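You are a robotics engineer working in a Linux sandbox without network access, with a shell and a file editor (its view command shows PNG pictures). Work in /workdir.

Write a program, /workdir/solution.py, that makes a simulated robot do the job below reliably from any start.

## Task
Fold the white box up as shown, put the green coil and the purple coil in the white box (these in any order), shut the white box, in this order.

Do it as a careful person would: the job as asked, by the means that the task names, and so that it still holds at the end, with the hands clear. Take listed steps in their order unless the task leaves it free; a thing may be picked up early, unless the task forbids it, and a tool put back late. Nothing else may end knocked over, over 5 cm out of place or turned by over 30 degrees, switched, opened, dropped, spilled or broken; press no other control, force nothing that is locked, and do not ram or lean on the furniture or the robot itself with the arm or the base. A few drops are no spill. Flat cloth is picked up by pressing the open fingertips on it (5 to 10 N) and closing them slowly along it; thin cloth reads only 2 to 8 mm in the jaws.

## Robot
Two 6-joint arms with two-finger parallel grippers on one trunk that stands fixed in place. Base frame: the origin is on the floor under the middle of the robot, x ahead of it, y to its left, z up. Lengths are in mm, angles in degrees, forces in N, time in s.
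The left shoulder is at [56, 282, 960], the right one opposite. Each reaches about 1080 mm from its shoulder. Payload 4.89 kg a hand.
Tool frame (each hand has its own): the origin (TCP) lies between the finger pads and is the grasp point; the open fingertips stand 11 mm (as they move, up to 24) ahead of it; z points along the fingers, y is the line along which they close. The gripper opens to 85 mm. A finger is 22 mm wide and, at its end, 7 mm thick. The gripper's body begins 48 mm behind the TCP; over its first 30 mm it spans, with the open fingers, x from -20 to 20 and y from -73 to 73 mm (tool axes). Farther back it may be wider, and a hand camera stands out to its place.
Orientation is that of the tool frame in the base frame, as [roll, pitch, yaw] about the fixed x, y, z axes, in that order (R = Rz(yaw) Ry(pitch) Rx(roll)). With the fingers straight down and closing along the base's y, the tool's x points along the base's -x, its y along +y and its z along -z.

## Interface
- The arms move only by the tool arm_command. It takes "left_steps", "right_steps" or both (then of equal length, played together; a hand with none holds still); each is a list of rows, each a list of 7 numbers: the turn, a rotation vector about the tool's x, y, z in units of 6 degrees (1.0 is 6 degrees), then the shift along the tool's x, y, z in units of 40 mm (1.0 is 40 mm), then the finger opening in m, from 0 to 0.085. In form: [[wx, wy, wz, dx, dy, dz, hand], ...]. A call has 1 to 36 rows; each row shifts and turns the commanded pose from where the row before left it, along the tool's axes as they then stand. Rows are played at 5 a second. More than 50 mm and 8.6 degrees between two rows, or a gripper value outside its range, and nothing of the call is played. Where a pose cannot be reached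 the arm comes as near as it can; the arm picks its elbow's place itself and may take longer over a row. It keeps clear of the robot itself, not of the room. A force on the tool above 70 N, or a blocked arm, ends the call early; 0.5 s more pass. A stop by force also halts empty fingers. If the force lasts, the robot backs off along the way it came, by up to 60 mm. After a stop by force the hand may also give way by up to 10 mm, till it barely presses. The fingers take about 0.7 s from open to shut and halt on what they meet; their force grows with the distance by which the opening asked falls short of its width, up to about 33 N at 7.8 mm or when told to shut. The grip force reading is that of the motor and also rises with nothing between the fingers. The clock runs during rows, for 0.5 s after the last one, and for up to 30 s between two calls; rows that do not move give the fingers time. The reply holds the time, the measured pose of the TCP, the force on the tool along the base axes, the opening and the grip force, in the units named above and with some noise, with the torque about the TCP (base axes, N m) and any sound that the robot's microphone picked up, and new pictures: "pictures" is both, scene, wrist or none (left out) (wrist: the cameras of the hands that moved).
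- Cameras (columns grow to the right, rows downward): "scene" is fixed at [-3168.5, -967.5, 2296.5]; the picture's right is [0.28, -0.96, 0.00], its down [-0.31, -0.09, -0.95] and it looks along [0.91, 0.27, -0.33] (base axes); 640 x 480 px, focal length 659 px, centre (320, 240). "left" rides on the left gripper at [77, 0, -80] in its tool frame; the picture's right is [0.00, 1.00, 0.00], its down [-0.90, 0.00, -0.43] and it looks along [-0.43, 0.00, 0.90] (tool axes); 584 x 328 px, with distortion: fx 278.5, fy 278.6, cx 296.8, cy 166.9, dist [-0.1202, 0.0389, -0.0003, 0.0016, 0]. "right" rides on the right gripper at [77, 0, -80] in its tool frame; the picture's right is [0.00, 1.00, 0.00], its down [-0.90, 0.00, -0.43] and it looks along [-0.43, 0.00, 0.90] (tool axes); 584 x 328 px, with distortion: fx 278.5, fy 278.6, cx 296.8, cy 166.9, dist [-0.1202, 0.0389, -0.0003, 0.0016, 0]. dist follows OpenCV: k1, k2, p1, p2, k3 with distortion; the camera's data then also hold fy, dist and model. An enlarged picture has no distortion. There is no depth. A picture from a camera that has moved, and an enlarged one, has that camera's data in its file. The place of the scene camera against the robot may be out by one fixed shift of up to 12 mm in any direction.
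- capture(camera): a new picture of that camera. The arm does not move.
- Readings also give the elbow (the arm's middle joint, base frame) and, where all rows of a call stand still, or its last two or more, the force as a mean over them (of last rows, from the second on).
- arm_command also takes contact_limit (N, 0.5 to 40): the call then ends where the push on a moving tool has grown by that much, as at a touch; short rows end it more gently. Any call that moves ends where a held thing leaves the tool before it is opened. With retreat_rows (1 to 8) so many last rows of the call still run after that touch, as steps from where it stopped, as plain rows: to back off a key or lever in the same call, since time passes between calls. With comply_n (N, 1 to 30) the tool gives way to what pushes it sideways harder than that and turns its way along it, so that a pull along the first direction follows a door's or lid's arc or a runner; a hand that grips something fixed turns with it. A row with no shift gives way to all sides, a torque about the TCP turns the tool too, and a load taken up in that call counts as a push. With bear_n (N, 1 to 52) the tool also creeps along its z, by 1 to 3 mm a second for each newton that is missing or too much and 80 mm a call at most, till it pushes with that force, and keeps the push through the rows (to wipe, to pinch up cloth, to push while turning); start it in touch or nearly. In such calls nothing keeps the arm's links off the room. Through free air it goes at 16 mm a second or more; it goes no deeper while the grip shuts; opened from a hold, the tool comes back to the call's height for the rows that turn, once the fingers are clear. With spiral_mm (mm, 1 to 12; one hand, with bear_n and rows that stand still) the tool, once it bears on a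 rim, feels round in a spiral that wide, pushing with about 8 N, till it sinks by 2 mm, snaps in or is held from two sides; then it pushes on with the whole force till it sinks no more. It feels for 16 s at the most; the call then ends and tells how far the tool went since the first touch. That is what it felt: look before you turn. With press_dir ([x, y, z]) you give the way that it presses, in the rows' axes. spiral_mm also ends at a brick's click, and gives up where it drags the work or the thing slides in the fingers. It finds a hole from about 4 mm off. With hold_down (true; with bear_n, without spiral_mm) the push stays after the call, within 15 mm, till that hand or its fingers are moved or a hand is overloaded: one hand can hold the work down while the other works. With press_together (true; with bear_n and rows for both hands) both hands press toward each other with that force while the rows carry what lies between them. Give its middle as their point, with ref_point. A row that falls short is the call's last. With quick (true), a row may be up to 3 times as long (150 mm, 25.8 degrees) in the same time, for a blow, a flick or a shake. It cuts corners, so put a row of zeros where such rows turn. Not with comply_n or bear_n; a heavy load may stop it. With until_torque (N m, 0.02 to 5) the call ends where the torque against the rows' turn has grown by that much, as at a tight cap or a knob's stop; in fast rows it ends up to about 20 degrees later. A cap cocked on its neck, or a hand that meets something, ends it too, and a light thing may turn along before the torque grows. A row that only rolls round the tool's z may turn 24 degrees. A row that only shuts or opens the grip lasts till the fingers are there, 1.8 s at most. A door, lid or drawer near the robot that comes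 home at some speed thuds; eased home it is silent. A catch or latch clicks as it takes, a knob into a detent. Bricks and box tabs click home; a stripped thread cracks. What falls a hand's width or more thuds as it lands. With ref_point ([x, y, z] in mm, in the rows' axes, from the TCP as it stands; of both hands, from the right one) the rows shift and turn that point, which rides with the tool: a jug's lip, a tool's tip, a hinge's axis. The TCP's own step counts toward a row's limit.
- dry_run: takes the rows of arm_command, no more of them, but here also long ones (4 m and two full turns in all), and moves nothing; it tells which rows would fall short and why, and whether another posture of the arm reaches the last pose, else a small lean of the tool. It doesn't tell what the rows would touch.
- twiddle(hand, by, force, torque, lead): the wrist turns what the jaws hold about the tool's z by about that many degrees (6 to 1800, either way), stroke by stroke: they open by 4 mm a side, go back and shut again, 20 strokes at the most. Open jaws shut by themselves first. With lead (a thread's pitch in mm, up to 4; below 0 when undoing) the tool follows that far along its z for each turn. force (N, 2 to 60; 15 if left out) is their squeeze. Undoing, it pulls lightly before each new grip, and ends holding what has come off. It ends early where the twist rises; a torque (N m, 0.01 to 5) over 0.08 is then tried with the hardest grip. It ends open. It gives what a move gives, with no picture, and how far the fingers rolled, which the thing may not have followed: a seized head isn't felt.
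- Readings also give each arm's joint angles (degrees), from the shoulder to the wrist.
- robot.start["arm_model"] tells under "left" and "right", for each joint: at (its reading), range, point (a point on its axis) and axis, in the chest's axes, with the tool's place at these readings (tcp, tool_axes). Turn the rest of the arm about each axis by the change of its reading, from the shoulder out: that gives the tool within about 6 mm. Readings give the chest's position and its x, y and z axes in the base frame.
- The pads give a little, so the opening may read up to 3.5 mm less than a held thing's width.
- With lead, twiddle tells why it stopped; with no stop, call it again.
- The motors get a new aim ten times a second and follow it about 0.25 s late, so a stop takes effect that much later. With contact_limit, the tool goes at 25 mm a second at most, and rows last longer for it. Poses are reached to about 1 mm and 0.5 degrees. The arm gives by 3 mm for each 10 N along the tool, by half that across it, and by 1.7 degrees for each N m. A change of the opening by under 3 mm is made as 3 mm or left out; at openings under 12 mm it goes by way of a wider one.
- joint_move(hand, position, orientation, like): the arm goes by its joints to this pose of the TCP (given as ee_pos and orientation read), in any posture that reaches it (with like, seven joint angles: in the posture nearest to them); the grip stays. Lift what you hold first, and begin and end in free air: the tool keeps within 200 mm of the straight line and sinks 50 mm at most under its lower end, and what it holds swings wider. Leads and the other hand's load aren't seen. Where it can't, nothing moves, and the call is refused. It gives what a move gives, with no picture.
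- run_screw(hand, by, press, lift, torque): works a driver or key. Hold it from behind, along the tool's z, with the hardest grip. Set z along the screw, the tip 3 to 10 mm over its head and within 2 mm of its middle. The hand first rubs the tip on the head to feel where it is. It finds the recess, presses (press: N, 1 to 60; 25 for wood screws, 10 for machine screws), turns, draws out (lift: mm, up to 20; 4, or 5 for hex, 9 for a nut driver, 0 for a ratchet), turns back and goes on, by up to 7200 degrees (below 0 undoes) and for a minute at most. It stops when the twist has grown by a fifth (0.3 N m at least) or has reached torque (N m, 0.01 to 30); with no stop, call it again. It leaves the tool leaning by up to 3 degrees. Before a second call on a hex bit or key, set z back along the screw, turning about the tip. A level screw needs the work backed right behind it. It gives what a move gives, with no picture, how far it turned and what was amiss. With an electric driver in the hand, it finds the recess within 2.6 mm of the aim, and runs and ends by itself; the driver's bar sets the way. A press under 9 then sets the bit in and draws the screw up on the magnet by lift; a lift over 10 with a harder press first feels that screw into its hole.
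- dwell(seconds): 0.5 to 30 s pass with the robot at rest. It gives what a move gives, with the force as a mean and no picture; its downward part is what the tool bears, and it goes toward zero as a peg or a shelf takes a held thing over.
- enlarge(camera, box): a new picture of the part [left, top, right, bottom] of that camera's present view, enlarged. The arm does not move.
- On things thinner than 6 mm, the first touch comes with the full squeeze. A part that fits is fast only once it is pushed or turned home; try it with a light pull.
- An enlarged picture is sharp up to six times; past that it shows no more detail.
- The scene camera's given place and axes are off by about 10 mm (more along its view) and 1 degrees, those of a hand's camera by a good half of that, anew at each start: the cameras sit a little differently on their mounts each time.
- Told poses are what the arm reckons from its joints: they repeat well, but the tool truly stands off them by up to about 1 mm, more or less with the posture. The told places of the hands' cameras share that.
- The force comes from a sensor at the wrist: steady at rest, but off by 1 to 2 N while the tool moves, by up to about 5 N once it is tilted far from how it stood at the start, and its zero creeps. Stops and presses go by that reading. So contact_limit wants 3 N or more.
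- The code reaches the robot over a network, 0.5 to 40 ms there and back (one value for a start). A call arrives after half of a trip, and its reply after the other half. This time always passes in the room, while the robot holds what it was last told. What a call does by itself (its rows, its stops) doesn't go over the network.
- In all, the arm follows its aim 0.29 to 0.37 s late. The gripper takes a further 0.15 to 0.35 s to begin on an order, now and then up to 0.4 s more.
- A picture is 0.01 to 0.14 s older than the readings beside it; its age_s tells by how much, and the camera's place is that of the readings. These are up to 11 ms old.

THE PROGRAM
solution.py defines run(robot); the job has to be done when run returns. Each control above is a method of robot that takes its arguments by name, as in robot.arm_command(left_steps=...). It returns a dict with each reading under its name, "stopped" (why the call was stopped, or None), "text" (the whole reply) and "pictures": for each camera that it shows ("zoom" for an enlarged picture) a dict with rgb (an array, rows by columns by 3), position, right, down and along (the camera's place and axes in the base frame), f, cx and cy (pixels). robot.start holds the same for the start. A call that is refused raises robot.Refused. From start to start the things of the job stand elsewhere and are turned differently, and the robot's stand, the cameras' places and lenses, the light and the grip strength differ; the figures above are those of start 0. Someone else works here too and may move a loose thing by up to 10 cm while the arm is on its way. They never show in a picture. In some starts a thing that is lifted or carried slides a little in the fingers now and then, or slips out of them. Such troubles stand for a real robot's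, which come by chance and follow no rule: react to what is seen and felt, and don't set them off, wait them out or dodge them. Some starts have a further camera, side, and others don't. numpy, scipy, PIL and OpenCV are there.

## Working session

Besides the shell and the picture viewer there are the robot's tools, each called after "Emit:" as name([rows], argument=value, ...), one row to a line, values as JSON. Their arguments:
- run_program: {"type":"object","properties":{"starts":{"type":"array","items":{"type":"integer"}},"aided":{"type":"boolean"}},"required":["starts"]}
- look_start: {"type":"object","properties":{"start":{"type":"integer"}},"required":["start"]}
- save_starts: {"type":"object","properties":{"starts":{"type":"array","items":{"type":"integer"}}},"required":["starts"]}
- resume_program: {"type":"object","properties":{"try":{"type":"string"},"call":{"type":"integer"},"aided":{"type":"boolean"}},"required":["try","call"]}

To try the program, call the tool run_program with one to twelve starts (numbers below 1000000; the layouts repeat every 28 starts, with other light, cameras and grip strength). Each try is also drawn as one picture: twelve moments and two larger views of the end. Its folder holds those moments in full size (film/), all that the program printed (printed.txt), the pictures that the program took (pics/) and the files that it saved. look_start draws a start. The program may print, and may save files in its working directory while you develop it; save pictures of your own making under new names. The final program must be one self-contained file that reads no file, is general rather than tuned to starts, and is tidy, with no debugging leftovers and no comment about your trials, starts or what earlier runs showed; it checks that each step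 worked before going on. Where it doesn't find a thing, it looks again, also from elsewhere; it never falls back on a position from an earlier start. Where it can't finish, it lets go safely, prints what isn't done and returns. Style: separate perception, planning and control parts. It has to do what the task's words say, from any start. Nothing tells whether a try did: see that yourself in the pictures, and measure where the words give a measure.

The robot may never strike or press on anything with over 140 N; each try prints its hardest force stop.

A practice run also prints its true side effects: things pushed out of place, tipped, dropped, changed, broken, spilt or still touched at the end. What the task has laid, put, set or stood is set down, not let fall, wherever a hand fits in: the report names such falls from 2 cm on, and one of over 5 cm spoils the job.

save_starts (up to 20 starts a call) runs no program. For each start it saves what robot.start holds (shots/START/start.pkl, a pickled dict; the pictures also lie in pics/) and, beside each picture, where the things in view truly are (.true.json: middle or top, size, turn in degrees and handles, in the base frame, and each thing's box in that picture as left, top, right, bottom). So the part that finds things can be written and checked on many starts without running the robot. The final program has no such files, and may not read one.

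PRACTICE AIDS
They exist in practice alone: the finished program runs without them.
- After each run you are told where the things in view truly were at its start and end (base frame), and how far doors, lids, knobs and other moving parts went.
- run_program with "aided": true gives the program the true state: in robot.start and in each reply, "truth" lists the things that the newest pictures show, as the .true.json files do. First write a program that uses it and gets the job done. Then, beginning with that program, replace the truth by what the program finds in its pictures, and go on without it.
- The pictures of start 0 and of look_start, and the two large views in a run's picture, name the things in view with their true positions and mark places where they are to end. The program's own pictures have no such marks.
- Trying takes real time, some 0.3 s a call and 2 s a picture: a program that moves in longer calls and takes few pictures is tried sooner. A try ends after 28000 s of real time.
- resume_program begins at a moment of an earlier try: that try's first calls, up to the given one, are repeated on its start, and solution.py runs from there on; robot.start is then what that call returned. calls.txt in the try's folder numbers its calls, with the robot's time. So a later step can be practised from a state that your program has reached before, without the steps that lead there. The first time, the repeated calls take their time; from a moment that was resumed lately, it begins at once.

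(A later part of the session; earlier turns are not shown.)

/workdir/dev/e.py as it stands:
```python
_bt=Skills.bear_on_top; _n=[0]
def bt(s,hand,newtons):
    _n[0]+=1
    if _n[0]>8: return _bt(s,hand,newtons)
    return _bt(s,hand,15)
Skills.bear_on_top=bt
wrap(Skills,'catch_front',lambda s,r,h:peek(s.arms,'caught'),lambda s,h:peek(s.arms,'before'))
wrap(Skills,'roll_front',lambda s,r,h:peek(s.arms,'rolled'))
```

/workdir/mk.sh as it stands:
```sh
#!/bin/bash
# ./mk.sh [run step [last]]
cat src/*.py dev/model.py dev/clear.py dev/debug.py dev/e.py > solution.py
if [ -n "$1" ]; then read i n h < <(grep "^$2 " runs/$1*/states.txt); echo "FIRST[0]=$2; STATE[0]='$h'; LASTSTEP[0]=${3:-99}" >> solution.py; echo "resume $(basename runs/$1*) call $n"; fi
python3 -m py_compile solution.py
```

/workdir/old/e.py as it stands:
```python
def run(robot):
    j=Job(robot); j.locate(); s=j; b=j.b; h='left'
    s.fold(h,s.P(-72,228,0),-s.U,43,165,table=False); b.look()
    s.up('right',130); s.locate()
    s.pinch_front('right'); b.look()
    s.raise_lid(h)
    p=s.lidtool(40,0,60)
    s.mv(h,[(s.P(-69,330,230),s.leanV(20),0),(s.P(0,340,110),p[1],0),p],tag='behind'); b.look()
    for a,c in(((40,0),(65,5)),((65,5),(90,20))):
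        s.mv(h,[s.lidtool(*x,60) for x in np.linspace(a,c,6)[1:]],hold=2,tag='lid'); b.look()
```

```bash
cd /workdir && cat src/f_job.py; cat dev/debug.py; cat dev/sum.sh; cat last.sh
```

```text
# --------------------------------------------------------------------- job

TRIES = 4
SURVEY_POINTS = (((600, 230), (600, -150)), ((680, 330), (680, -50)), ((520, 130), (520, -250)))
OVER_COILS, OVER_WALLS = 34, 64  # heights at which a coil is carried
SPRING_BACK = 0.57  # share of its fold that a crease keeps
GOOD_SUPPORT = 0.65  # share of the box's silhouette that the picture has to bear out


class Scene:
    """What is known of the table, the box and the coils, and the looks that keep it up to date."""

    def __init__(self, arms, skills):
        self.arms, self.skills, self.eyes = arms, skills, Eyes(arms)
        self.folds, self.unsure, self.coils = {}, {}, {}
        self.edge, self.overview = None, []

    @property
    def box(self):
        return self.skills.box

    def survey(self):
        """Finds the flat blank, the table's edge and the coils."""
        height = max(self.arms.pose(hand).p[2] for hand in HANDS) + 120
        for points in SURVEY_POINTS:
            for hand, point in zip(HANDS, points):
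                self.arms.rise(hand, height)
                self.arms.go(hand, Pose(vec(*point, height), DOWN, 85), settle=2)
            self.overview = [self.eyes.take(hand) for hand in HANDS]
            self.skills.box = search_box(self.overview[0], {}, vec(800, 150), range(0, 360, 4), range(680, 801, 30))
            if self.study(self.overview):
                self.edge = find_table_edge(self.overview, self.box.origin[2])
                for colour in COIL_HUES:
                    self.search_coil(colour, self.overview[::-1])
                return
        raise Failure("the box was not found")

    def study(self, views=()):
        """Fits the flat blank, the table's height and the cameras' mounts to views from several sides."""
        views = list(views)
        for hand, other in zip(HANDS, HANDS[::-1]):
            self.skills.park(other)
            views += [self.eyes.look(hand, self.box.at(0, BLANK_MIDDLE), yaw, tilt)
                      for yaw, tilt in ((65, 0), (0, 8), (-65, 0), (0, -25))]
        self.skills.park("right")
        sighting = fit_box(views, self.box, {}, calibrate=True)
        if sighting.support > GOOD_SUPPORT:
            self.skills.box, self.eyes.mounts = sighting.box, sighting.mounts
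        return sighting.support > GOOD_SUPPORT

    def expect(self, *names, angle=None):
        """Has the coming looks measure these folds, which are about to change."""
        for name in names:
            self.unsure[name] = self.folds.get(name, 0)
            self.folds[name] = self.unsure[name] if angle is None else angle

    def watch(self, hand, v=40, tilt=18):
        """Looks at the box from above and updates its place and the folds that may have changed."""
        loose = {name: self.unsure[name] for name in PANELS if name in self.unsure}
        for distance in (340, 430, 280):
            view = self.eyes.look(hand, self.box.at(0, v), tilt=tilt, distance=distance)
            box = self.box
            for _ in range(3):
                sighting = measure_box(view, box, self.folds, loose)
                if sighting.support > GOOD_SUPPORT:
                    self.skills.box, self.folds = sighting.box, sighting.folds
                    return view
                box = search_box(view, self.folds, box.origin, range(0, 360, 4), [box.origin[2]])
        raise Failure("the box was not found")

    def note_coil(self, view, colour):
        place = find_coil(view, colour, self.box.origin[2])
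        if place is not None:
            self.coils[colour] = place + 3 * Z * is_in_box(self.box, place)
        return place is not None

    def search_coil(self, colour, views=()):
        if any(self.note_coil(view, colour) for view in views):
            return
        last = [("right", self.coils[colour][:2])] if colour in self.coils else []
        for hand, point in (*last, ("right", (780, -150)), ("right", (950, -50)), ("left", self.box.origin[:2]),
                            ("left", (950, 150)), ("left", (750, 350))):
            self.skills.park(other_hand(hand))
            if self.note_coil(self.eyes.look(hand, vec(*point, self.box.origin[2]), distance=400), colour):
                return
        raise Failure(f"the {colour} coil was not found")

    def other_coils(self, colour):
        return [place for each, place in self.coils.items() if each != colour]


class Job:
    """The steps of the job. Each is checked, and tried again after a new look if it fails."""

    def __init__(self, robot):
        self.arms = Arms(robot)
        self.skills = Skills(self.arms)
        self.scene = Scene(self.arms, self.skills)
        self.pinned = None

    def steps(self):
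        return [
            ("find the box and the coils", self.scene.survey),
            ("slide the blank into reach", self.lay_out),
            ("fold the far side", lambda: self.make_side("far")),
            ("fold the near side", lambda: self.make_side("near")),
            ("fold the back ears", lambda: self.make_ears("left", "back")),
            ("fold the front ears", lambda: self.make_ears("right", "front")),
            ("raise the front wall", self.raise_front),
            ("roll and lock the front wall", self.lock_front),
            ("fold the lid's flap", self.make_flap),
            ("fold the far wing", lambda: self.make_wing("far")),
            ("fold the near wing", lambda: self.make_wing("near")),
            ("raise the lid", self.raise_lid),
            ("put the coils in the box", self.fill),
            ("shut the box", self.shut),
            ("push the box back from the table's edge", self.put_back),
        ]

    def attempt(self, step):
        self.scene.unsure.clear()
        for tries_left in reversed(range(TRIES)):
            try:
                if tries_left < TRIES - 1:
                    self.recover()
                return step()
            except Failure as failure:
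                if not tries_left:
                    raise
                print(f"Trying again: {failure}.")

    def recover(self):
        self.let_go()
        if self.scene.edge:
            self.scene.watch("left")
            if self.lid_gap() > 40:
                self.slide_into_reach(45, 15)

    def let_go(self):
        """Sets down what is held and takes both hands away."""
        self.pinned = None
        if self.scene.box:
            for hand in self.skills.highest_first() * 2:
                with suppress(Failure):
                    self.skills.withdraw(hand)

    def pin(self, hand, u, v):
        """Has one hand hold the box down, and makes sure that it is where it was thought to be."""
        if self.pinned != (hand, u, v):
            if not self.pinned or self.pinned[0] != hand:
                self.skills.park_both()
            self.pinned, before = None, self.scene.box
            self.skills.hold_down(hand, u, v)
            self.scene.watch(other_hand(hand), v + (70 if hand == "right" else -70))
            if not is_at(self.scene.box, before, 12, 5):
                raise Failure("the box has moved")
            self.pinned = hand, u, v

    # Laying out

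    def slide_into_reach(self, distance, angle):
        scene, skills = self.scene, self.skills
        goal = working_place(scene.edge, scene.box.origin[2])
        for _ in range(16):
            if is_at(scene.box, goal, distance, angle):
                return
            route = sliding_route(scene.box, goal)
            blocking = [colour for colour in self.coils_by_distance()
                        if in_the_way(scene.coils[colour], route) and not self.is_packed(colour)]
            if blocking:
                self.move_aside(blocking[0], route)
            elif abs(scene.box.yaw) >= angle and is_at(scene.box, goal, 20, 360):
                skills.swing()
            else:
                skills.slide(goal)
            skills.park("right")
            scene.watch("left")
        raise Failure("the box does not slide into place")

    def lay_out(self):
        self.slide_into_reach(8, 3.5)
        if not self.scene.study():
            raise Failure("the blank is not where it was left")
        route = [working_place(self.scene.edge, self.scene.box.origin[2])]
        for colour in self.coils_by_distance():
            self.scene.search_coil(colour)
            if in_the_way(self.scene.coils[colour], route, -5) or not is_handy(self.scene.coils[colour]):
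                self.move_aside(colour, route)

    # Folding

    def crease(self, name, fold, v, wanted, least):
        """Overfolds a panel till it springs back to no less than the least angle."""
        scene, angle = self.scene, wanted / SPRING_BACK
        tilt = 18 + 10 * name.startswith("near") - 8 * name.startswith("far")
        for _ in range(3):
            now = scene.folds.get(name, 0)
            scene.expect(name, angle=wanted)
            fold(angle, now)
            scene.watch("left", v, tilt)
            if scene.folds[name] >= least:
                return
            if scene.folds[name] > 30:
                angle = min(angle + (wanted - scene.folds[name]) / SPRING_BACK, 170)
        raise Failure(f"the {name} does not stay up")

    def make_side(self, which):
        self.pin("right", -12 * SIGNS[which], -20)
        self.scene.folds.update({f"{which} {end} ear": -15 for end in ("front", "back")})  # the flat walls bend them
        self.crease(f"{which} side", lambda *angles: self.skills.fold_side(which, *angles), 50, 88, 76)

    def make_ears(self, hand, end):
        scene = self.scene
        self.pin(other_hand(hand), 0, -20 * SIGNS[end])
        ears = {which: f"{which} {end} ear" for which in ("far", "near")}
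        for which, ear in ears.items():
            if scene.folds.get(ear, 0) < 60:
                scene.expect(ear, angle=84)
                scene.expect(f"{which} side")
                self.skills.fold_ear(hand, which, end, np.clip(scene.folds[f"{which} side"], 70, 88))
        scene.watch(hand, 50 * SIGNS[end])
        if min(scene.folds[ear] for ear in ears.values()) < 60:
            raise Failure(f"a {end} ear is not folded in")

    def raise_front(self):
        scene = self.scene
        self.pin("left", 0, 20)
        if scene.folds.get("front wall", 0) < 30:
            scene.expect("front wall", angle=46)
            scene.expect("inner wall", angle=22)
            self.skills.raise_front("right")
            scene.watch("right", -50)
        if scene.folds["front wall"] < 30:
            raise Failure("the front wall does not stay up")

    def lock_front(self):
        scene, skills = self.scene, self.skills
        self.pinned = None
        if not skills.is_locked():
            rolled = scene.folds.get("wall top", 0) + scene.folds["inner wall"] > 70
            scene.expect("near side", "far side", "front wall", "wall top", "inner wall")
            skills.park("right")
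            skills.hold_back_ears("left")
            if rolled:
                skills.catch_front("right")
            else:
                skills.tip_front_over("right")
            scene.folds.update({"front wall": 52, "wall top": 40, "inner wall": 68})
            skills.roll_front("right")
            skills.lock_front()
            skills.lift_clear("left")
            skills.unclamp_front()
        scene.folds.update(dict.fromkeys(TRAY, 90))
        scene.unsure.clear()
        skills.park_both()
        scene.watch("left")

    def make_flap(self):
        self.pin("right", 0, 150)
        self.crease("flap", self.skills.fold_flap, 220, 70, 55)

    def make_wing(self, which):
        self.pin("right", 0, 150)
        self.crease(f"{which} wing", lambda *angles: self.skills.fold_wing(which, *angles), 300, 95, 89)

    def lid_gap(self):
        """The angle by which the lid falls short of lying level on the tray."""
        return 180 - self.scene.folds.get("back wall", 0) - self.scene.folds.get("lid", 0)

    def raise_lid(self):
        """Stands the lid up; the back ears are first pressed well in, as they would jam the back wall."""
        scene, skills = self.scene, self.skills
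        self.pinned = None
        skills.park_both()
        scene.watch("left", 60)
        if self.lid_gap() > 155:
            skills.park("left")
            skills.clamp_front()
            for which in ("far", "near"):
                skills.fold_ear("left", which, "back", 90, start=30, seconds=8)
            scene.expect("back wall", angle=41)
            scene.expect("lid")
            skills.raise_lid("left")
            skills.unclamp_front()
            skills.park_both()
            scene.watch("left", 60)
        if self.lid_gap() > 155:
            raise Failure("the lid does not stay up")

    # Coils

    def coils_by_distance(self):
        return sorted(self.scene.coils, key=lambda colour: level_distance(self.scene.coils[colour], ARM_BASES["right"]))

    def is_packed(self, colour):
        return self.skills.is_locked() and is_in_box(self.scene.box, self.scene.coils[colour])

    def approach(self, colour):
        """Brings the open jaws round a coil, checking on the way that it is still where it was."""
        scene, skills = self.scene, self.skills

        def is_still_there(tolerance):
            before = scene.coils[colour]
            if not scene.note_coil(scene.eyes.take(hand), colour):
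                skills.lift_clear(hand)
                scene.search_coil(colour)
                return False
            return level_distance(scene.coils[colour], before) < tolerance

        for _ in range(6):
            hand, R = coil_grasp(scene.coils[colour], scene.other_coils(colour), scene.box, bool(scene.folds))
            skills.park(other_hand(hand))
            skills.hover_over(hand, scene.coils[colour], R)
            if is_still_there(12) and skills.sink_over(hand, scene.coils[colour], R) and is_still_there(7):
                return hand, R
        raise Failure(f"the {colour} coil does not stay in its place")

    def set_aside(self, colour, hand, R, route):
        """Takes the coil between the open jaws to where it is out of the way and within easy reach."""
        scene = self.scene
        spot, R = spot_aside(scene.coils[colour], scene.other_coils(colour), hand, R, route, scene.edge,
                             lambda point: is_bare_table(scene.overview, point, 40))
        self.skills.carry_coil(hand, spot, R, OVER_WALLS if scene.folds else OVER_COILS)
        scene.coils[colour] = spot

    def move_aside(self, colour, route):
        self.set_aside(colour, *self.approach(colour), route)

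    def pack(self, colour):
        scene = self.scene
        for _ in range(3):
            hand, R = self.approach(colour)
            if hand == "right" and R[2, 2] < -0.999:
                place = place_in_box(scene.box, scene.other_coils(colour))
                self.skills.carry_coil(hand, place, scene.box.axes @ DOWN, OVER_WALLS)
                scene.coils[colour] = place
                return
            self.set_aside(colour, hand, R, [scene.box])
        raise Failure(f"the {colour} coil stays out of reach")

    def fill(self):
        scene = self.scene
        for colour in self.coils_by_distance():
            if not self.is_packed(colour):
                self.pack(colour)
                self.skills.park("right")
                scene.expect("back wall")
                if not scene.note_coil(scene.watch("left", 20), colour) or not self.is_packed(colour):
                    scene.search_coil(colour)
                    raise Failure(f"the {colour} coil is not in the box")

    # Shutting

    def shut(self):
        scene, skills = self.scene, self.skills
        if self.lid_gap() > 25:
            wall, lid = scene.folds["back wall"], scene.folds.get("lid", 0)
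            skills.park("left")
            skills.clamp_front()
            scene.expect("back wall", "lid", angle=50)
            skills.bring_lid_over(wall, lid)
            skills.unclamp_front()
            skills.tuck_flap()
            skills.park("right")
            scene.folds["flap"] = 90
            scene.expect("back wall", "lid", angle=90)
        else:
            skills.press_lid("left")
        scene.watch("left", 0, -15)
        if self.lid_gap() > 12:
            raise Failure("the lid is not shut")

    def put_back(self):
        """Leaves the box with all of its base on the table."""
        scene = self.scene
        missing = 95 - inside_edge(scene.edge, scene.box.origin)
        if missing > 10:
            self.skills.push_back("left", missing)
            scene.watch("left", 0, -15)


def run(robot):
    job = Job(robot)
    steps = job.steps()
    for index, (_, step) in enumerate(steps):
        try:
            job.attempt(step)
        except (Failure, robot.Refused) as failure:
            print(f"Stopped: {failure}. Not done: " + "; ".join(name for name, _ in steps[index:]) + ".")
            break
    else:
        print("The box is folded, holds both coils and is shut.")
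    job.let_go()

import json, pickle, sys, zlib, time as _time
LOG=open('log.txt','w')
def log(*a): print(*a,file=LOG); LOG.flush()
def f1(v): return '['+','.join('%.1f'%x for x in v)+']'
A=vec; rot=turn; Rot=Rotation
TH={}; NCALL=[0]; ABORT=[True]; KIN={}; VIEWS=[]; PEEK=[True]
def take(r):
    for t in r.get('truth') or []:
        TH[t['name'] if t['name']!='coil' else 'coil%d'%len([k for k in TH if k.startswith('coil')])]=t
class Proxy:
    def __init__(s,robot): s._r=robot
    def __getattr__(s,n):
        f=getattr(s._r,n)
        if n in('start','Refused'): return f
        def g(*a,**k):
            NCALL[0]+=1; r=f(*a,**k)
            if r.get('truth'):
                for k_ in [k_ for k_ in TH if k_.startswith('coil')]: del TH[k_]
                TH.clear(); take(r)
            return r
        return g
_move=Arms.move; _init=Arms.__init__
def dinit(s,robot):
    _init(s,Proxy(robot)); m=robot.start.get('arm_model') or pickle.loads(bytes.fromhex(MODEL))
    for h in HANDS: KIN[h]=Kin(m[h],vec(0,0,960))
    take(robot.start)
def caller():
    f=sys._getframe(2)
    while f.f_code.co_name in('go','arrive','dmove','rise','lift_clear','come_down','press','set_grip'): f=f.f_back
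    return '%s:%d'%(f.f_code.co_name,f.f_lineno)
def dmove(s,hand,*path,**k):
    tag=caller(); other=HANDS[hand=='left']; o=s.pose(other); So=KIN[other].spheres(o.p,o.R,o.grip)[0]; worst=1e9; miss=0; wall=0
    P=s.subdivide(s.aim[hand],path,k.get('step',30),k.get('swing',6))
    for q in P[::3]+P[-1:]:
        S,e=KIN[hand].spheres(q.p,q.R,q.grip); worst=min(worst,gap(S,So)[0]); miss=max(miss,e); wall=max(wall,abs(KIN[hand].fk(KIN[hand].q)[2][2:,1]).max()*(hand=='left')); fe=forearm_end(hand,q); wall=max(wall,1000+fe[2] if np.hypot(max(fe[2]-875,0),max(fe[1]+285,0))<60 else 0)
    if worst<20 or miss>2 or wall>640: log('   !! gap %.0f miss %.0f wall %.0f'%(worst,miss,wall),tag,hand,f1(s.aim[hand].p),f1(P[-1].p))
    n=len(s.sounds); st=_move(s,hand,*path,**k); p=s.pose(hand)
    if n<len(s.sounds) and not s.sounds[n:].strip(): s.sounds=s.sounds[:n]
    log(tag,'#%d t=%.0f'%(NCALL[0],s.readings['time']),hand[0].upper(),'p'+f1(p.p),'e'+f1(p.p-s.aim[hand].p),'F'+f1(s.force(hand)),'o%.1f'%p.grip,'| oF'+f1(s.force(other)),(st or '').replace('stopped in ','').replace('the force on the tool','F')[:50],s.sounds[n:].strip())
    return st
Arms.move=dmove; Arms.__init__=dinit
SHORT={'near side':'ls','far side':'rs','near front ear':'lfe','far front ear':'rfe','near back ear':'lbe','far back ear':'rbe','front wall':'fw','wall top':'wt','inner wall':'iw','back wall':'bw','lid':'L','near wing':'llw','far wing':'rlw','flap':'lf'}
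def angles():
    ab=lambda n:''.join(w[0] for w in n.split()[2:]).replace('l','L',1) if n.endswith(' lid') else ''.join(w[0] for w in n.split()[2:])
    return {ab(t['name']):t['now'] for t in TH.values() if 'now' in t}
def peek(arms,tag='',cam='scene',only=None):
    if not PEEK[0]: return
    r=arms.robot.capture(camera=cam); b=TH.get('white box'); an=angles()
    if not b: return
    log('  LOOK',tag,'%d,%d,%d y%d t%d'%(*b.get('centre'),b.get('yaw'),b.get('tilt')),' '.join('%s%.0f'%(k,an[k]) for k in (only.split() if only else SHORT.values()) if abs(an.get(k,0))>2))
def wrap(cls,name,after=None,before=None):
    f=getattr(cls,name)
    def g(s,*a,**k):
        if before: before(s,*a,**k)
        r=f(s,*a,**k)
        if after: after(s,r,*a,**k)
        return r
    setattr(cls,name,g)
def told(s,r,*a,**k):
    b=TH.get('white box'); B=s.box; an=angles()
    log('  SEE',f1(B.origin),'y%.1f'%B.yaw,*(['err',f1(B.origin-vec(*b['centre'])+Z),'%.1f'%(B.yaw-b['yaw'])] if b else []),'sup%.2f'%LAST[0],' '.join('%s%.0f/%s'%(SHORT[n],s.folds[n],'%.0f'%an[SHORT[n]] if SHORT[n] in an else '?') for n in SHORT if n in UNS[0]))
LAST=[0]; _fit=fit_box
def fit_box(*a,**k):
    r=_fit(*a,**k); LAST[0]=r.support
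    if r.support<=GOOD_SUPPORT: log('   poor fit %.2f'%r.support)
    if k.get('calibrate'): log('  MOUNT',*[f1(m) for m in r.mounts.values()])
    return r
UNS=[()]; wrap(Scene,'watch',told,lambda s,*a,**k:UNS.__setitem__(0,set(s.unsure))); wrap(Scene,'study',told)
wrap(Scene,'survey',lambda s,r:log('  EDGE',f1(s.edge)))
def coiltold(s,r,view,colour):
    T=[vec(*t['centre']) for k,t in TH.items() if k.startswith('coil')]
    log('  COIL',colour,f1(s.coils[colour]) if r else None,*(['err',f1(min((s.coils[colour]-t for t in T),key=np.linalg.norm))] if r and T else []))
wrap(Scene,'note_coil',coiltold)
def keepview(s,v,hand):
    pic=dict(v.picture); pic['rgb']=cv2.imencode('.png',pic['rgb'])[1].tobytes()
    with open('views.pkl','ab') as f: pickle.dump(dict(n=NCALL[0],hand=hand,pic=pic,poses=[tuple(s.arms.pose(h)) for h in HANDS],mount=v.mount,truth=list(TH.values())),f)
wrap(Eyes,'take',keepview)
_print=print
def print(*a,**k):
    if 'file' not in k: _print('  PRINT',*a,file=LOG)
    _print(*a,**k)
STEP=[0]; FIRST=[0]; LASTSTEP=[99]; STATE=[None]
def state(j):
    s=j.scene; B=s.box
    return dict(box=B and (*B.origin,B.yaw),folds=s.folds,unsure=s.unsure,coils=s.coils,edge=s.edge,mounts=s.eyes.mounts,pinned=j.pinned,sounds=j.arms.sounds,aim={h:tuple(j.arms.aim[h]) for h in HANDS},n=NCALL[0])
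def restore(j,d):
    s=j.scene; j.skills.box=BoxFrame(*d['box']); s.folds=d['folds']; s.unsure=d['unsure'] if isinstance(d['unsure'],dict) else {n:0 for n in d['unsure']}; s.coils=d['coils']; s.edge=d['edge']; s.eyes.mounts=d['mounts']; j.pinned=d['pinned']; NCALL[0]=d['n']; j.arms.sounds=d.get('sounds','')
    for h in HANDS: j.arms.aim[h]=Pose(*d['aim'][h])
_attempt=Job.attempt
def dattempt(j,step):
    i=STEP[0]; STEP[0]+=1
    if i<FIRST[0]: return
    if i==FIRST[0] and STATE[0]:
        restore(j,pickle.loads(zlib.decompress(bytes.fromhex(STATE[0]))))
        globals()['is_bare_table']=lambda *a:True
    if i>LASTSTEP[0]: raise SystemExit
    with open('states.txt','a') as f: _print(i,NCALL[0],zlib.compress(pickle.dumps(state(j))).hex(),file=f)
    log('== STEP',i,j.steps()[i][0],'call',NCALL[0]); return _attempt(j,step)
Job.attempt=dattempt
#!/bin/bash
# dev/sum.sh RUN : digest of the logs
for d in /workdir/runs/$1*; do echo "-- $(basename $d) $(grep -c '^== STEP' $d/log.txt) steps, $(grep -c '!!' $d/log.txt) warn, $(grep -c poor $d/log.txt) poor; maxF $(python3 - $d/log.txt <<'P'
import re,sys,numpy as np
m={}
for l in open(sys.argv[1]):
    g=re.match(r'(\w+):\d+ #.* F\[([^\]]*)\]',l)
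    if g: m[g[1]]=max(m.get(g[1],0),np.linalg.norm(eval(g[2])))
print(' '.join('%s%.0f'%kv for kv in m.items() if kv[1]>{'bear_on_top':66,'hold_down':40,'drag':30,'push_edge':22,'hold_back_ears':24}.get(kv[0],16)))
P
)"; grep "PRINT" $d/log.txt | cut -c1-150; python3 - $d/log.txt <<'P'
import re,sys
for l in open(sys.argv[1]):
    if 'SEE' in l:
        b=[x for x in re.findall(r' ([a-zA-Z]+)(-?\d+)/(-?\d+)',l) if abs(int(x[1])-int(x[2]))>(20 if x[0][-1]=='e' or x[0] in('iw','wt') else 7)]
        e=re.search(r'err \[([^\]]*)\] (\S+)',l)
        if b or (e and (max(map(abs,eval(e[1])))>3 or 1.5<abs(float(e[2]))<300)): print(l.rstrip()[:150])
P
done
#!/bin/bash
d=$(ls -d runs/* | sort -V | tail -1); echo $d; grep -vE "^(rise|set_grip|${2:-zzz}):.*\] *$" $d/log.txt | cut -c1-${1:-170}
```

```bash
cd /workdir && cp dev/e.py old/e_lockfail.py && : > dev/e.py && ./mk.sh && cat src/*.py > old/final_candidate_1.py && python3 -m py_compile old/final_candidate_1.py && wc -l solution.py
```

```text
1725 solution.py
```

Emit:
run_program(starts=[30,31,33,35,38,41,43,44], aided=true)

```text
start 30: the program ran to its end; ended at 1026 s after 407 calls; force stops 1, the hardest at 81 N; side effects: none; picture: runs/060_start30/film.png
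truly, at the start (base frame, mm): white box middle [804.0, 107.0, 741.0], turned -2.0 degrees; coil middle [717.0, -217.0, 752.0], turned 16.0 degrees; white box inside top [804.0, 109.0, 743.0], turned -2.0 degrees; coil middle [910.0, -164.0, 752.0], turned 82.0 degrees; white box left lid wing middle [720.0, 312.0, 741.0], turned to 0.0 degrees (shut 90.0, open 0.0); white box left back ear middle [706.0, 212.0, 741.0], turned to 0.0 degrees (shut 90.0, open 0.0); white box lid middle [812.0, 306.0, 741.0], turned to 0.0 degrees (shut 90.0, open 0.0); white box back wall middle [808.0, 209.0, 741.0], turned to -0.0 degrees (shut 90.0, open 0.0); white box lid flap middle [815.0, 398.0, 741.0], turned to 0.0 degrees (shut 90.0, open 0.0); white box left side middle [702.0, 111.0, 741.0], turned to -0.0 degrees (shut 90.0, open 0.0); white box right lid wing middle [903.0, 306.0, 741.0], turned to 0.0 degrees (shut 90.0, open 0.0); white box right back ear middle [910.0, 205.0, 741.0], turned to 0.0 degrees (shut 90.0, open 0.0); white box inner wall middle [798.0, -53.0, 741.0], turned to 0.0 degrees (shut 90.0, open 0.0); white box left front ear middle [699.0, 8.0, 741.0], turned to -0.0 degrees (shut 90.0, open 0.0); white box wall top middle [799.0, -24.0, 741.0], turned to -0.0 degrees (shut 90.0, open 0.0); white box right side middle [906.0, 103.0, 741.0], turned to -0.0 degrees (shut 90.0, open 0.0)
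truly, at the end (base frame, mm): white box back wall middle [690.0, 173.0, 767.0], turned to 87.6 degrees (shut 90.0, open 0.0); white box left lid wing middle [614.0, 106.0, 773.0], turned to 97.4 degrees (shut 90.0, open 0.0); white box left side middle [607.0, 102.0, 767.0], turned to 90.4 degrees (shut 90.0, open 0.0); white box lid middle [684.0, 102.0, 792.0], turned to 92.9 degrees (shut 90.0, open 0.0)
truly, parts that move: white box left lid wing turns from 90 (shut) to 0 (open) degrees: 0 at the start, -0.1 to 164.1 on the way, 97.4 at the end; white box left back ear turns from 90 (shut) to 0 (open) degrees: 0 at the start, -28.1 to 163 on the way, 89.5 at the end; white box lid turns from 90 (shut) to 0 (open) degrees: 0 at the start, -0.1 to 92.9 on the way, 92.9 at the end; white box back wall turns from 90 (shut) to 0 (open) degrees: -0 at the start, -0.2 to 90.7 on the way, 87.6 at the end; white box lid flap turns from 90 (shut) to 0 (open) degrees: 0 at the start, 0 to 122.1 on the way, 86.8 at the end; white box left side turns from 90 (shut) to 0 (open) degrees: -0 at the start, -0.3 to 146.9 on the way, 90.4 at the end; white box right lid wing turns from 90 (shut) to 0 (open) degrees: 0 at the start, 0 to 164.1 on the way, 97.3 at the end; white box right back ear turns from 90 (shut) to 0 (open) degrees: 0 at the start, -27.9 to 160 on the way, 89.5 at the end
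Trying again: the left hand was stopped: stopped in row 27 (right hand): the force on the tool passed its limit at 81 N (the readings are from after the stop); the commanded pose is now the measured one.
The box is folded, holds both coils and is shut.

start 31: the program ran to its end; ended at 1011 s after 411 calls; force stops 0; side effects: none; picture: runs/060_start31/film.png
truly, at the start (base frame, mm): white box middle [788.0, 172.0, 741.0], turned -16.0 degrees; coil middle [804.0, -159.0, 752.0], turned 127.0 degrees; white box inside top [789.0, 174.0, 743.0], turned -16.0 degrees; coil middle [905.0, -150.0, 752.0], turned -126.0 degrees; white box left side middle [690.0, 200.0, 741.0], turned to -0.0 degrees (shut 90.0, open 0.0); white box left back ear middle [718.0, 298.0, 741.0], turned to 0.0 degrees (shut 90.0, open 0.0); white box left front ear middle [663.0, 101.0, 741.0], turned to -0.0 degrees (shut 90.0, open 0.0); carton middle [690.0, -550.0, 744.0], turned -88.0 degrees; white box left lid wing middle [755.0, 392.0, 741.0], turned to 0.0 degrees (shut 90.0, open 0.0); white box back wall middle [816.0, 271.0, 741.0], turned to -0.0 degrees (shut 90.0, open 0.0); white box front wall middle [761.0, 74.0, 741.0], turned to -0.0 degrees (shut 90.0, open 0.0); white box lid middle [842.0, 364.0, 741.0], turned to 0.0 degrees (shut 90.0, open 0.0); white box wall top middle [753.0, 46.0, 741.0], turned to -0.0 degrees (shut 90.0, open 0.0); white box inner wall middle [745.0, 18.0, 741.0], turned to 0.0 degrees (shut 90.0, open 0.0); white box right side middle [887.0, 145.0, 741.0], turned to -0.0 degrees (shut 90.0, open 0.0); white box right back ear middle [914.0, 243.0, 741.0], turned to 0.0 degrees (shut 90.0, open 0.0)
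truly, at the end (base frame, mm): white box middle [732.0, 103.0, 741.0], turned -3.0 degrees; coil middle [763.0, 104.0, 755.0], turned 123.0 degrees; coil middle [701.0, 106.0, 755.0], turned -128.0 degrees; carton middle [690.0, -550.0, 744.0], turned -88.0 degrees; white box back wall middle [735.0, 181.0, 767.0], turned to 87.7 degrees (shut 90.0, open 0.0); white box left lid wing middle [662.0, 111.0, 772.0], turned to 97.1 degrees (shut 90.0, open 0.0); white box left side middle [655.0, 107.0, 767.0], turned to 90.7 degrees (shut 90.0, open 0.0); white box lid middle [732.0, 110.0, 791.0], turned to 93.2 degrees (shut 90.0, open 0.0)
truly, parts that move: white box left side turns from 90 (shut) to 0 (open) degrees: -0 at the start, -0.6 to 147.8 on the way, 90.7 at the end; white box left back ear turns from 90 (shut) to 0 (open) degrees: 0 at the start, -32.7 to 162.7 on the way, 91.7 at the end; white box left front ear turns from 90 (shut) to 0 (open) degrees: -0 at the start, -32.7 to 162.4 on the way, 89.6 at the end; white box left lid wing turns from 90 (shut) to 0 (open) degrees: 0 at the start, -0.6 to 163.3 on the way, 97.1 at the end; white box back wall turns from 90 (shut) to 0 (open) degrees: -0 at the start, -0.1 to 90.6 on the way, 87.7 at the end; white box front wall turns from 90 (shut) to 0 (open) degrees: -0 at the start, -0 to 92.9 on the way, 89.5 at the end; white box lid turns from 90 (shut) to 0 (open) degrees: 0 at the start, 0 to 93.2 on the way, 93.2 at the end; white box wall top turns from 90 (shut) to 0 (open) degrees: -0 at the start, -0.2 to 92.5 on the way, 87.8 at the end
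The box is folded, holds both coils and is shut.

start 33: the program ran to its end; ended at 966 s after 396 calls; force stops 0; side effects: none; picture: runs/060_start33/film.png
truly, at the start (base frame, mm): white box middle [800.0, 186.0, 741.0], turned -12.0 degrees; coil middle [769.0, -176.0, 752.0], turned -3.0 degrees; white box inside top [800.0, 188.0, 743.0], turned -12.0 degrees; coil middle [962.0, -113.0, 752.0], turned -20.0 degrees; white box left side middle [700.0, 207.0, 741.0], turned to -0.0 degrees (shut 90.0, open 0.0); white box left front ear middle [679.0, 107.0, 741.0], turned to -0.0 degrees (shut 90.0, open 0.0); white box left back ear middle [721.0, 307.0, 741.0], turned to 0.0 degrees (shut 90.0, open 0.0); carton middle [740.0, -600.0, 744.0], turned -88.0 degrees; white box front wall middle [778.0, 86.0, 741.0], turned to -0.0 degrees (shut 90.0, open 0.0); white box wall top middle [773.0, 58.0, 741.0], turned to -0.0 degrees (shut 90.0, open 0.0); white box inner wall middle [767.0, 30.0, 741.0], turned to 0.0 degrees (shut 90.0, open 0.0); white box left lid wing middle [752.0, 403.0, 741.0], turned to 0.0 degrees (shut 90.0, open 0.0); white box back wall middle [821.0, 286.0, 741.0], turned to -0.0 degrees (shut 90.0, open 0.0)
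truly, at the end (base frame, mm): white box middle [781.0, 102.0, 741.0], turned -2.0 degrees; coil middle [815.0, 104.0, 755.0], turned -6.0 degrees; white box inside top [781.0, 104.0, 743.0], turned -2.0 degrees; coil middle [751.0, 107.0, 755.0], turned -22.0 degrees; white box left back ear middle [736.0, 177.0, 767.0], turned to 91.5 degrees (shut 90.0, open 0.0); white box back wall middle [784.0, 180.0, 767.0], turned to 87.5 degrees (shut 90.0, open 0.0); carton middle [740.0, -600.0, 744.0], turned -88.0 degrees; white box left lid wing middle [711.0, 108.0, 776.0], turned to 95.5 degrees (shut 90.0, open 0.0); white box left side middle [705.0, 105.0, 767.0], turned to 90.8 degrees (shut 90.0, open 0.0)
truly, parts that move: white box left side turns from 90 (shut) to 0 (open) degrees: -0 at the start, -0.8 to 146.7 on the way, 90.8 at the end; white box left front ear turns from 90 (shut) to 0 (open) degrees: -0 at the start, -27.9 to 162.3 on the way, 89.6 at the end; white box left back ear turns from 90 (shut) to 0 (open) degrees: 0 at the start, -27.9 to 161.1 on the way, 91.5 at the end; white box front wall turns from 90 (shut) to 0 (open) degrees: -0 at the start, -0 to 92.6 on the way, 89.4 at the end; white box wall top turns from 90 (shut) to 0 (open) degrees: -0 at the start, -1.3 to 94.1 on the way, 89.2 at the end; white box inner wall turns from 90 (shut) to 0 (open) degrees: 0 at the start, 0 to 112.4 on the way, 90 at the end; white box left lid wing turns from 90 (shut) to 0 (open) degrees: 0 at the start, -0.1 to 161 on the way, 95.5 at the end; white box back wall turns from 90 (shut) to 0 (open) degrees: -0 at the start, -0.2 to 90.7 on the way, 87.5 at the end
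The box is folded, holds both coils and is shut.

start 35: the program ran to its end; ended at 918 s after 377 calls; force stops 0; side effects: none; picture: runs/060_start35/film.png
truly, at the start (base frame, mm): white box middle [802.0, 69.0, 741.0], turned -2.0 degrees; coil middle [795.0, -234.0, 752.0], turned -46.0 degrees; white box inside top [802.0, 71.0, 743.0], turned -2.0 degrees; coil middle [1017.0, -202.0, 752.0], turned -122.0 degrees; white box left back ear middle [703.0, 174.0, 741.0], turned to 0.0 degrees (shut 90.0, open 0.0); white box left lid wing middle [717.0, 274.0, 741.0], turned to 0.0 degrees (shut 90.0, open 0.0); white box left side middle [700.0, 72.0, 741.0], turned to -0.0 degrees (shut 90.0, open 0.0); white box back wall middle [805.0, 171.0, 741.0], turned to -0.0 degrees (shut 90.0, open 0.0); white box lid middle [808.0, 268.0, 741.0], turned to 0.0 degrees (shut 90.0, open 0.0); white box lid flap middle [811.0, 361.0, 741.0], turned to 0.0 degrees (shut 90.0, open 0.0); white box left front ear middle [697.0, -30.0, 741.0], turned to -0.0 degrees (shut 90.0, open 0.0); white box right lid wing middle [900.0, 269.0, 741.0], turned to 0.0 degrees (shut 90.0, open 0.0); white box right back ear middle [907.0, 168.0, 741.0], turned to 0.0 degrees (shut 90.0, open 0.0); white box front wall middle [799.0, -33.0, 741.0], turned to -0.0 degrees (shut 90.0, open 0.0); white box right side middle [904.0, 66.0, 741.0], turned to -0.0 degrees (shut 90.0, open 0.0); white box wall top middle [798.0, -62.0, 741.0], turned to -0.0 degrees (shut 90.0, open 0.0)
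truly, at the end (base frame, mm): white box middle [731.0, 95.0, 741.0], turned -5.0 degrees; coil middle [765.0, 92.0, 755.0], turned -51.0 degrees; coil middle [702.0, 98.0, 755.0], turned -126.0 degrees; white box back wall middle [737.0, 172.0, 767.0], turned to 87.6 degrees (shut 90.0, open 0.0); white box left lid wing middle [662.0, 104.0, 773.0], turned to 95.9 degrees (shut 90.0, open 0.0); white box left side middle [655.0, 101.0, 767.0], turned to 90.6 degrees (shut 90.0, open 0.0); carton middle [690.0, -650.0, 744.0], turned -88.0 degrees; white box lid middle [732.0, 102.0, 792.0], turned to 92.5 degrees (shut 90.0, open 0.0)
truly, parts that move: white box left back ear turns from 90 (shut) to 0 (open) degrees: 0 at the start, -27.9 to 161.8 on the way, 91.1 at the end; white box left lid wing turns from 90 (shut) to 0 (open) degrees: 0 at the start, -0.6 to 161.6 on the way, 95.9 at the end; white box left side turns from 90 (shut) to 0 (open) degrees: -0 at the start, -0.4 to 146.8 on the way, 90.6 at the end; white box back wall turns from 90 (shut) to 0 (open) degrees: -0 at the start, -0.2 to 90.6 on the way, 87.6 at the end; white box lid turns from 90 (shut) to 0 (open) degrees: 0 at the start, -0.1 to 92.5 on the way, 92.5 at the end; white box lid flap turns from 90 (shut) to 0 (open) degrees: 0 at the start, 0 to 122.6 on the way, 87.2 at the end; white box left front ear turns from 90 (shut) to 0 (open) degrees: -0 at the start, -28 to 161.7 on the way, 89.6 at the end; white box right lid wing turns from 90 (shut) to 0 (open) degrees: 0 at the start, 0 to 163.6 on the way, 96.9 at the end
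The box is folded, holds both coils and is shut.

start 38: the program ran to its end; ended at 1026 s after 419 calls; force stops 0; side effects: none; picture: runs/060_start38/film.png
truly, at the start (base frame, mm): white box middle [776.0, 121.0, 741.0], turned 8.0 degrees; coil middle [670.0, -72.0, 752.0], turned -9.0 degrees; white box inside top [776.0, 123.0, 743.0], turned 8.0 degrees; coil middle [912.0, -88.0, 752.0], turned -120.0 degrees; white box left lid wing middle [658.0, 309.0, 741.0], turned to 0.0 degrees (shut 90.0, open 0.0); white box left back ear middle [661.0, 208.0, 741.0], turned to 0.0 degrees (shut 90.0, open 0.0); white box lid middle [749.0, 318.0, 741.0], turned to 0.0 degrees (shut 90.0, open 0.0); white box lid flap middle [736.0, 410.0, 741.0], turned to 0.0 degrees (shut 90.0, open 0.0); white box back wall middle [762.0, 222.0, 741.0], turned to -0.0 degrees (shut 90.0, open 0.0); white box left side middle [675.0, 107.0, 741.0], turned to -0.0 degrees (shut 90.0, open 0.0); white box left front ear middle [689.0, 5.0, 741.0], turned to -0.0 degrees (shut 90.0, open 0.0); white box right lid wing middle [839.0, 334.0, 741.0], turned to 0.0 degrees (shut 90.0, open 0.0); white box inner wall middle [797.0, -37.0, 741.0], turned to 0.0 degrees (shut 90.0, open 0.0); white box right back ear middle [863.0, 236.0, 741.0], turned to 0.0 degrees (shut 90.0, open 0.0); white box wall top middle [794.0, -9.0, 741.0], turned to -0.0 degrees (shut 90.0, open 0.0)
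truly, at the end (base frame, mm): white box middle [684.0, 98.0, 741.0], turned -5.0 degrees; carton middle [640.0, -600.0, 744.0], turned -88.0 degrees; white box back wall middle [690.0, 175.0, 767.0], turned to 87.7 degrees (shut 90.0, open 0.0); white box left lid wing middle [615.0, 107.0, 773.0], turned to 98.4 degrees (shut 90.0, open 0.0); white box left side middle [608.0, 104.0, 767.0], turned to 90.4 degrees (shut 90.0, open 0.0); white box lid middle [685.0, 105.0, 792.0], turned to 92.5 degrees (shut 90.0, open 0.0)
truly, parts that move: white box left lid wing turns from 90 (shut) to 0 (open) degrees: 0 at the start, -0.5 to 165.4 on the way, 98.4 at the end; white box left back ear turns from 90 (shut) to 0 (open) degrees: 0 at the start, -34.2 to 161 on the way, 91.4 at the end; white box lid turns from 90 (shut) to 0 (open) degrees: 0 at the start, -0.1 to 92.6 on the way, 92.5 at the end; white box lid flap turns from 90 (shut) to 0 (open) degrees: 0 at the start, 0 to 120.8 on the way, 87.2 at the end; white box back wall turns from 90 (shut) to 0 (open) degrees: -0 at the start, -0.2 to 90.7 on the way, 87.7 at the end; white box left side turns from 90 (shut) to 0 (open) degrees: -0 at the start, -0.2 to 148.2 on the way, 90.4 at the end; white box left front ear turns from 90 (shut) to 0 (open) degrees: -0 at the start, -34.2 to 162.8 on the way, 89.6 at the end; white box right lid wing turns from 90 (shut) to 0 (open) degrees: 0 at the start, 0 to 163.6 on the way, 97.3 at the end
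The box is folded, holds both coils and is shut.

start 41: the program ran to its end; ended at 967 s after 399 calls; force stops 0; side effects: none; picture: runs/060_start41/film.png
truly, at the start (base frame, mm): white box middle [742.0, 197.0, 741.0], turned -1.0 degrees; coil middle [775.0, -110.0, 752.0], turned -24.0 degrees; white box inside top [742.0, 199.0, 743.0], turned -1.0 degrees; coil middle [878.0, -178.0, 752.0], turned 128.0 degrees; white box left side middle [640.0, 199.0, 741.0], turned to -0.0 degrees (shut 90.0, open 0.0); white box left back ear middle [641.0, 300.0, 741.0], turned to 0.0 degrees (shut 90.0, open 0.0); white box left front ear middle [638.0, 96.0, 741.0], turned to -0.0 degrees (shut 90.0, open 0.0); white box left lid wing middle [653.0, 401.0, 741.0], turned to 0.0 degrees (shut 90.0, open 0.0); white box back wall middle [743.0, 299.0, 741.0], turned to -0.0 degrees (shut 90.0, open 0.0); white box front wall middle [740.0, 95.0, 741.0], turned to -0.0 degrees (shut 90.0, open 0.0); white box wall top middle [740.0, 66.0, 741.0], turned to -0.0 degrees (shut 90.0, open 0.0); white box inner wall middle [739.0, 38.0, 741.0], turned to 0.0 degrees (shut 90.0, open 0.0); white box lid middle [745.0, 396.0, 741.0], turned to 0.0 degrees (shut 90.0, open 0.0); white box right side middle [844.0, 196.0, 741.0], turned to -0.0 degrees (shut 90.0, open 0.0); white box right back ear middle [845.0, 297.0, 741.0], turned to 0.0 degrees (shut 90.0, open 0.0); white box right front ear middle [842.0, 93.0, 741.0], turned to -0.0 degrees (shut 90.0, open 0.0)
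truly, at the end (base frame, mm): carton middle [690.0, -550.0, 744.0], turned -88.0 degrees; white box back wall middle [734.0, 175.0, 767.0], turned to 87.7 degrees (shut 90.0, open 0.0); white box left lid wing middle [660.0, 106.0, 772.0], turned to 96.8 degrees (shut 90.0, open 0.0); white box left side middle [654.0, 102.0, 767.0], turned to 90.8 degrees (shut 90.0, open 0.0); white box lid middle [730.0, 104.0, 791.0], turned to 93.4 degrees (shut 90.0, open 0.0)
truly, parts that move: white box left side turns from 90 (shut) to 0 (open) degrees: -0 at the start, -0.8 to 148.4 on the way, 90.8 at the end; white box left back ear turns from 90 (shut) to 0 (open) degrees: 0 at the start, -35.1 to 163.9 on the way, 91.5 at the end; white box left front ear turns from 90 (shut) to 0 (open) degrees: -0 at the start, -35.2 to 163.1 on the way, 89.6 at the end; white box left lid wing turns from 90 (shut) to 0 (open) degrees: 0 at the start, 0 to 163 on the way, 96.8 at the end; white box back wall turns from 90 (shut) to 0 (open) degrees: -0 at the start, -0.2 to 90.6 on the way, 87.7 at the end; white box front wall turns from 90 (shut) to 0 (open) degrees: -0 at the start, -0.1 to 93.3 on the way, 89.4 at the end; white box wall top turns from 90 (shut) to 0 (open) degrees: -0 at the start, -1.2 to 91.9 on the way, 87 at the end; white box inner wall turns from 90 (shut) to 0 (open) degrees: 0 at the start, 0 to 117.5 on the way, 92.2 at the end
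The box is folded, holds both coils and is shut.

start 43: the program ran to its end; ended at 1034 s after 445 calls; force stops 0; side effects: none; picture: runs/060_start43/film.png
truly, at the start (base frame, mm): white box middle [754.0, 201.0, 741.0], turned -7.0 degrees; coil middle [686.0, -129.0, 752.0], turned 74.0 degrees; white box inside top [755.0, 202.0, 743.0], turned -7.0 degrees; coil middle [785.0, -89.0, 752.0], turned 15.0 degrees; white box left side middle [653.0, 213.0, 741.0], turned to -0.0 degrees (shut 90.0, open 0.0); white box left back ear middle [666.0, 314.0, 741.0], turned to 0.0 degrees (shut 90.0, open 0.0); white box left front ear middle [640.0, 112.0, 741.0], turned to -0.0 degrees (shut 90.0, open 0.0); white box left lid wing middle [689.0, 413.0, 741.0], turned to 0.0 degrees (shut 90.0, open 0.0); white box back wall middle [767.0, 302.0, 741.0], turned to -0.0 degrees (shut 90.0, open 0.0); white box inner wall middle [734.0, 42.0, 741.0], turned to 0.0 degrees (shut 90.0, open 0.0); white box front wall middle [742.0, 99.0, 741.0], turned to -0.0 degrees (shut 90.0, open 0.0); white box wall top middle [738.0, 70.0, 741.0], turned to -0.0 degrees (shut 90.0, open 0.0); white box lid middle [779.0, 398.0, 741.0], turned to 0.0 degrees (shut 90.0, open 0.0); white box right side middle [856.0, 188.0, 741.0], turned to -0.0 degrees (shut 90.0, open 0.0); white box right back ear middle [868.0, 289.0, 741.0], turned to 0.0 degrees (shut 90.0, open 0.0)
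truly, at the end (base frame, mm): white box back wall middle [685.0, 180.0, 767.0], turned to 87.7 degrees (shut 90.0, open 0.0); carton middle [640.0, -600.0, 744.0], turned -88.0 degrees; white box left lid wing middle [613.0, 108.0, 772.0], turned to 96.7 degrees (shut 90.0, open 0.0); white box left side middle [606.0, 104.0, 767.0], turned to 91.0 degrees (shut 90.0, open 0.0); white box lid middle [682.0, 109.0, 792.0], turned to 92.9 degrees (shut 90.0, open 0.0)
truly, parts that move: white box left side turns from 90 (shut) to 0 (open) degrees: -0 at the start, -0.6 to 147.7 on the way, 91 at the end; white box left back ear turns from 90 (shut) to 0 (open) degrees: 0 at the start, -31.9 to 163.9 on the way, 91.7 at the end; white box left front ear turns from 90 (shut) to 0 (open) degrees: -0 at the start, -32 to 162.6 on the way, 89.6 at the end; white box left lid wing turns from 90 (shut) to 0 (open) degrees: 0 at the start, -1 to 162.6 on the way, 96.7 at the end; white box back wall turns from 90 (shut) to 0 (open) degrees: -0 at the start, -0.1 to 90.6 on the way, 87.7 at the end; white box inner wall turns from 90 (shut) to 0 (open) degrees: 0 at the start, 0 to 112.6 on the way, 90.3 at the end; white box front wall turns from 90 (shut) to 0 (open) degrees: -0 at the start, -0.1 to 92.7 on the way, 89.4 at the end; white box wall top turns from 90 (shut) to 0 (open) degrees: -0 at the start, -1.1 to 94.4 on the way, 88.9 at the end
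The box is folded, holds both coils and is shut.

start 44: the program ran to its end; ended at 1009 s after 412 calls; force stops 0; side effects: none; picture: runs/060_start44/film.png
truly, at the start (base frame, mm): white box middle [772.0, 167.0, 741.0], turned -5.0 degrees; coil middle [799.0, -90.0, 752.0], turned 64.0 degrees; white box inside top [772.0, 169.0, 743.0], turned -5.0 degrees; coil middle [994.0, -107.0, 752.0], turned 120.0 degrees; white box left back ear middle [678.0, 277.0, 741.0], turned to 0.0 degrees (shut 90.0, open 0.0); white box left lid wing middle [696.0, 376.0, 741.0], turned to 0.0 degrees (shut 90.0, open 0.0); white box back wall middle [780.0, 269.0, 741.0], turned to -0.0 degrees (shut 90.0, open 0.0); white box lid middle [787.0, 366.0, 741.0], turned to 0.0 degrees (shut 90.0, open 0.0); white box left side middle [670.0, 175.0, 741.0], turned to -0.0 degrees (shut 90.0, open 0.0); white box lid flap middle [794.0, 458.0, 741.0], turned to 0.0 degrees (shut 90.0, open 0.0); white box right lid wing middle [879.0, 362.0, 741.0], turned to 0.0 degrees (shut 90.0, open 0.0); white box right back ear middle [881.0, 261.0, 741.0], turned to 0.0 degrees (shut 90.0, open 0.0); white box left front ear middle [662.0, 73.0, 741.0], turned to -0.0 degrees (shut 90.0, open 0.0); white box inner wall middle [759.0, 8.0, 741.0], turned to 0.0 degrees (shut 90.0, open 0.0); white box right side middle [873.0, 159.0, 741.0], turned to -0.0 degrees (shut 90.0, open 0.0); white box wall top middle [761.0, 37.0, 741.0], turned to -0.0 degrees (shut 90.0, open 0.0)
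truly, at the end (base frame, mm): coil middle [706.0, 107.0, 755.0], turned 118.0 degrees; white box back wall middle [739.0, 182.0, 767.0], turned to 87.6 degrees (shut 90.0, open 0.0); carton middle [690.0, -600.0, 744.0], turned -88.0 degrees; white box left lid wing middle [666.0, 111.0, 776.0], turned to 95.9 degrees (shut 90.0, open 0.0); white box left side middle [659.0, 108.0, 767.0], turned to 90.2 degrees (shut 90.0, open 0.0); white box lid middle [736.0, 112.0, 795.0], turned to 90.3 degrees (shut 90.0, open 0.0)
truly, parts that move: white box left back ear turns from 90 (shut) to 0 (open) degrees: 0 at the start, -29.3 to 160.5 on the way, 92.3 at the end; white box left lid wing turns from 90 (shut) to 0 (open) degrees: 0 at the start, -1 to 161.2 on the way, 95.9 at the end; white box back wall turns from 90 (shut) to 0 (open) degrees: -0 at the start, -0.2 to 90.7 on the way, 87.6 at the end; white box lid turns from 90 (shut) to 0 (open) degrees: 0 at the start, -0.3 to 90.3 on the way, 90.3 at the end; white box left side turns from 90 (shut) to 0 (open) degrees: -0 at the start, -0.4 to 147.1 on the way, 90.2 at the end; white box lid flap turns from 90 (shut) to 0 (open) degrees: 0 at the start, 0 to 120.3 on the way, 89.1 at the end; white box right lid wing turns from 90 (shut) to 0 (open) degrees: 0 at the start, 0 to 163.7 on the way, 97 at the end; white box right back ear turns from 90 (shut) to 0 (open) degrees: 0 at the start, -26.5 to 162.6 on the way, 92.4 at the end
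The box is folded, holds both coils and is shut.
```

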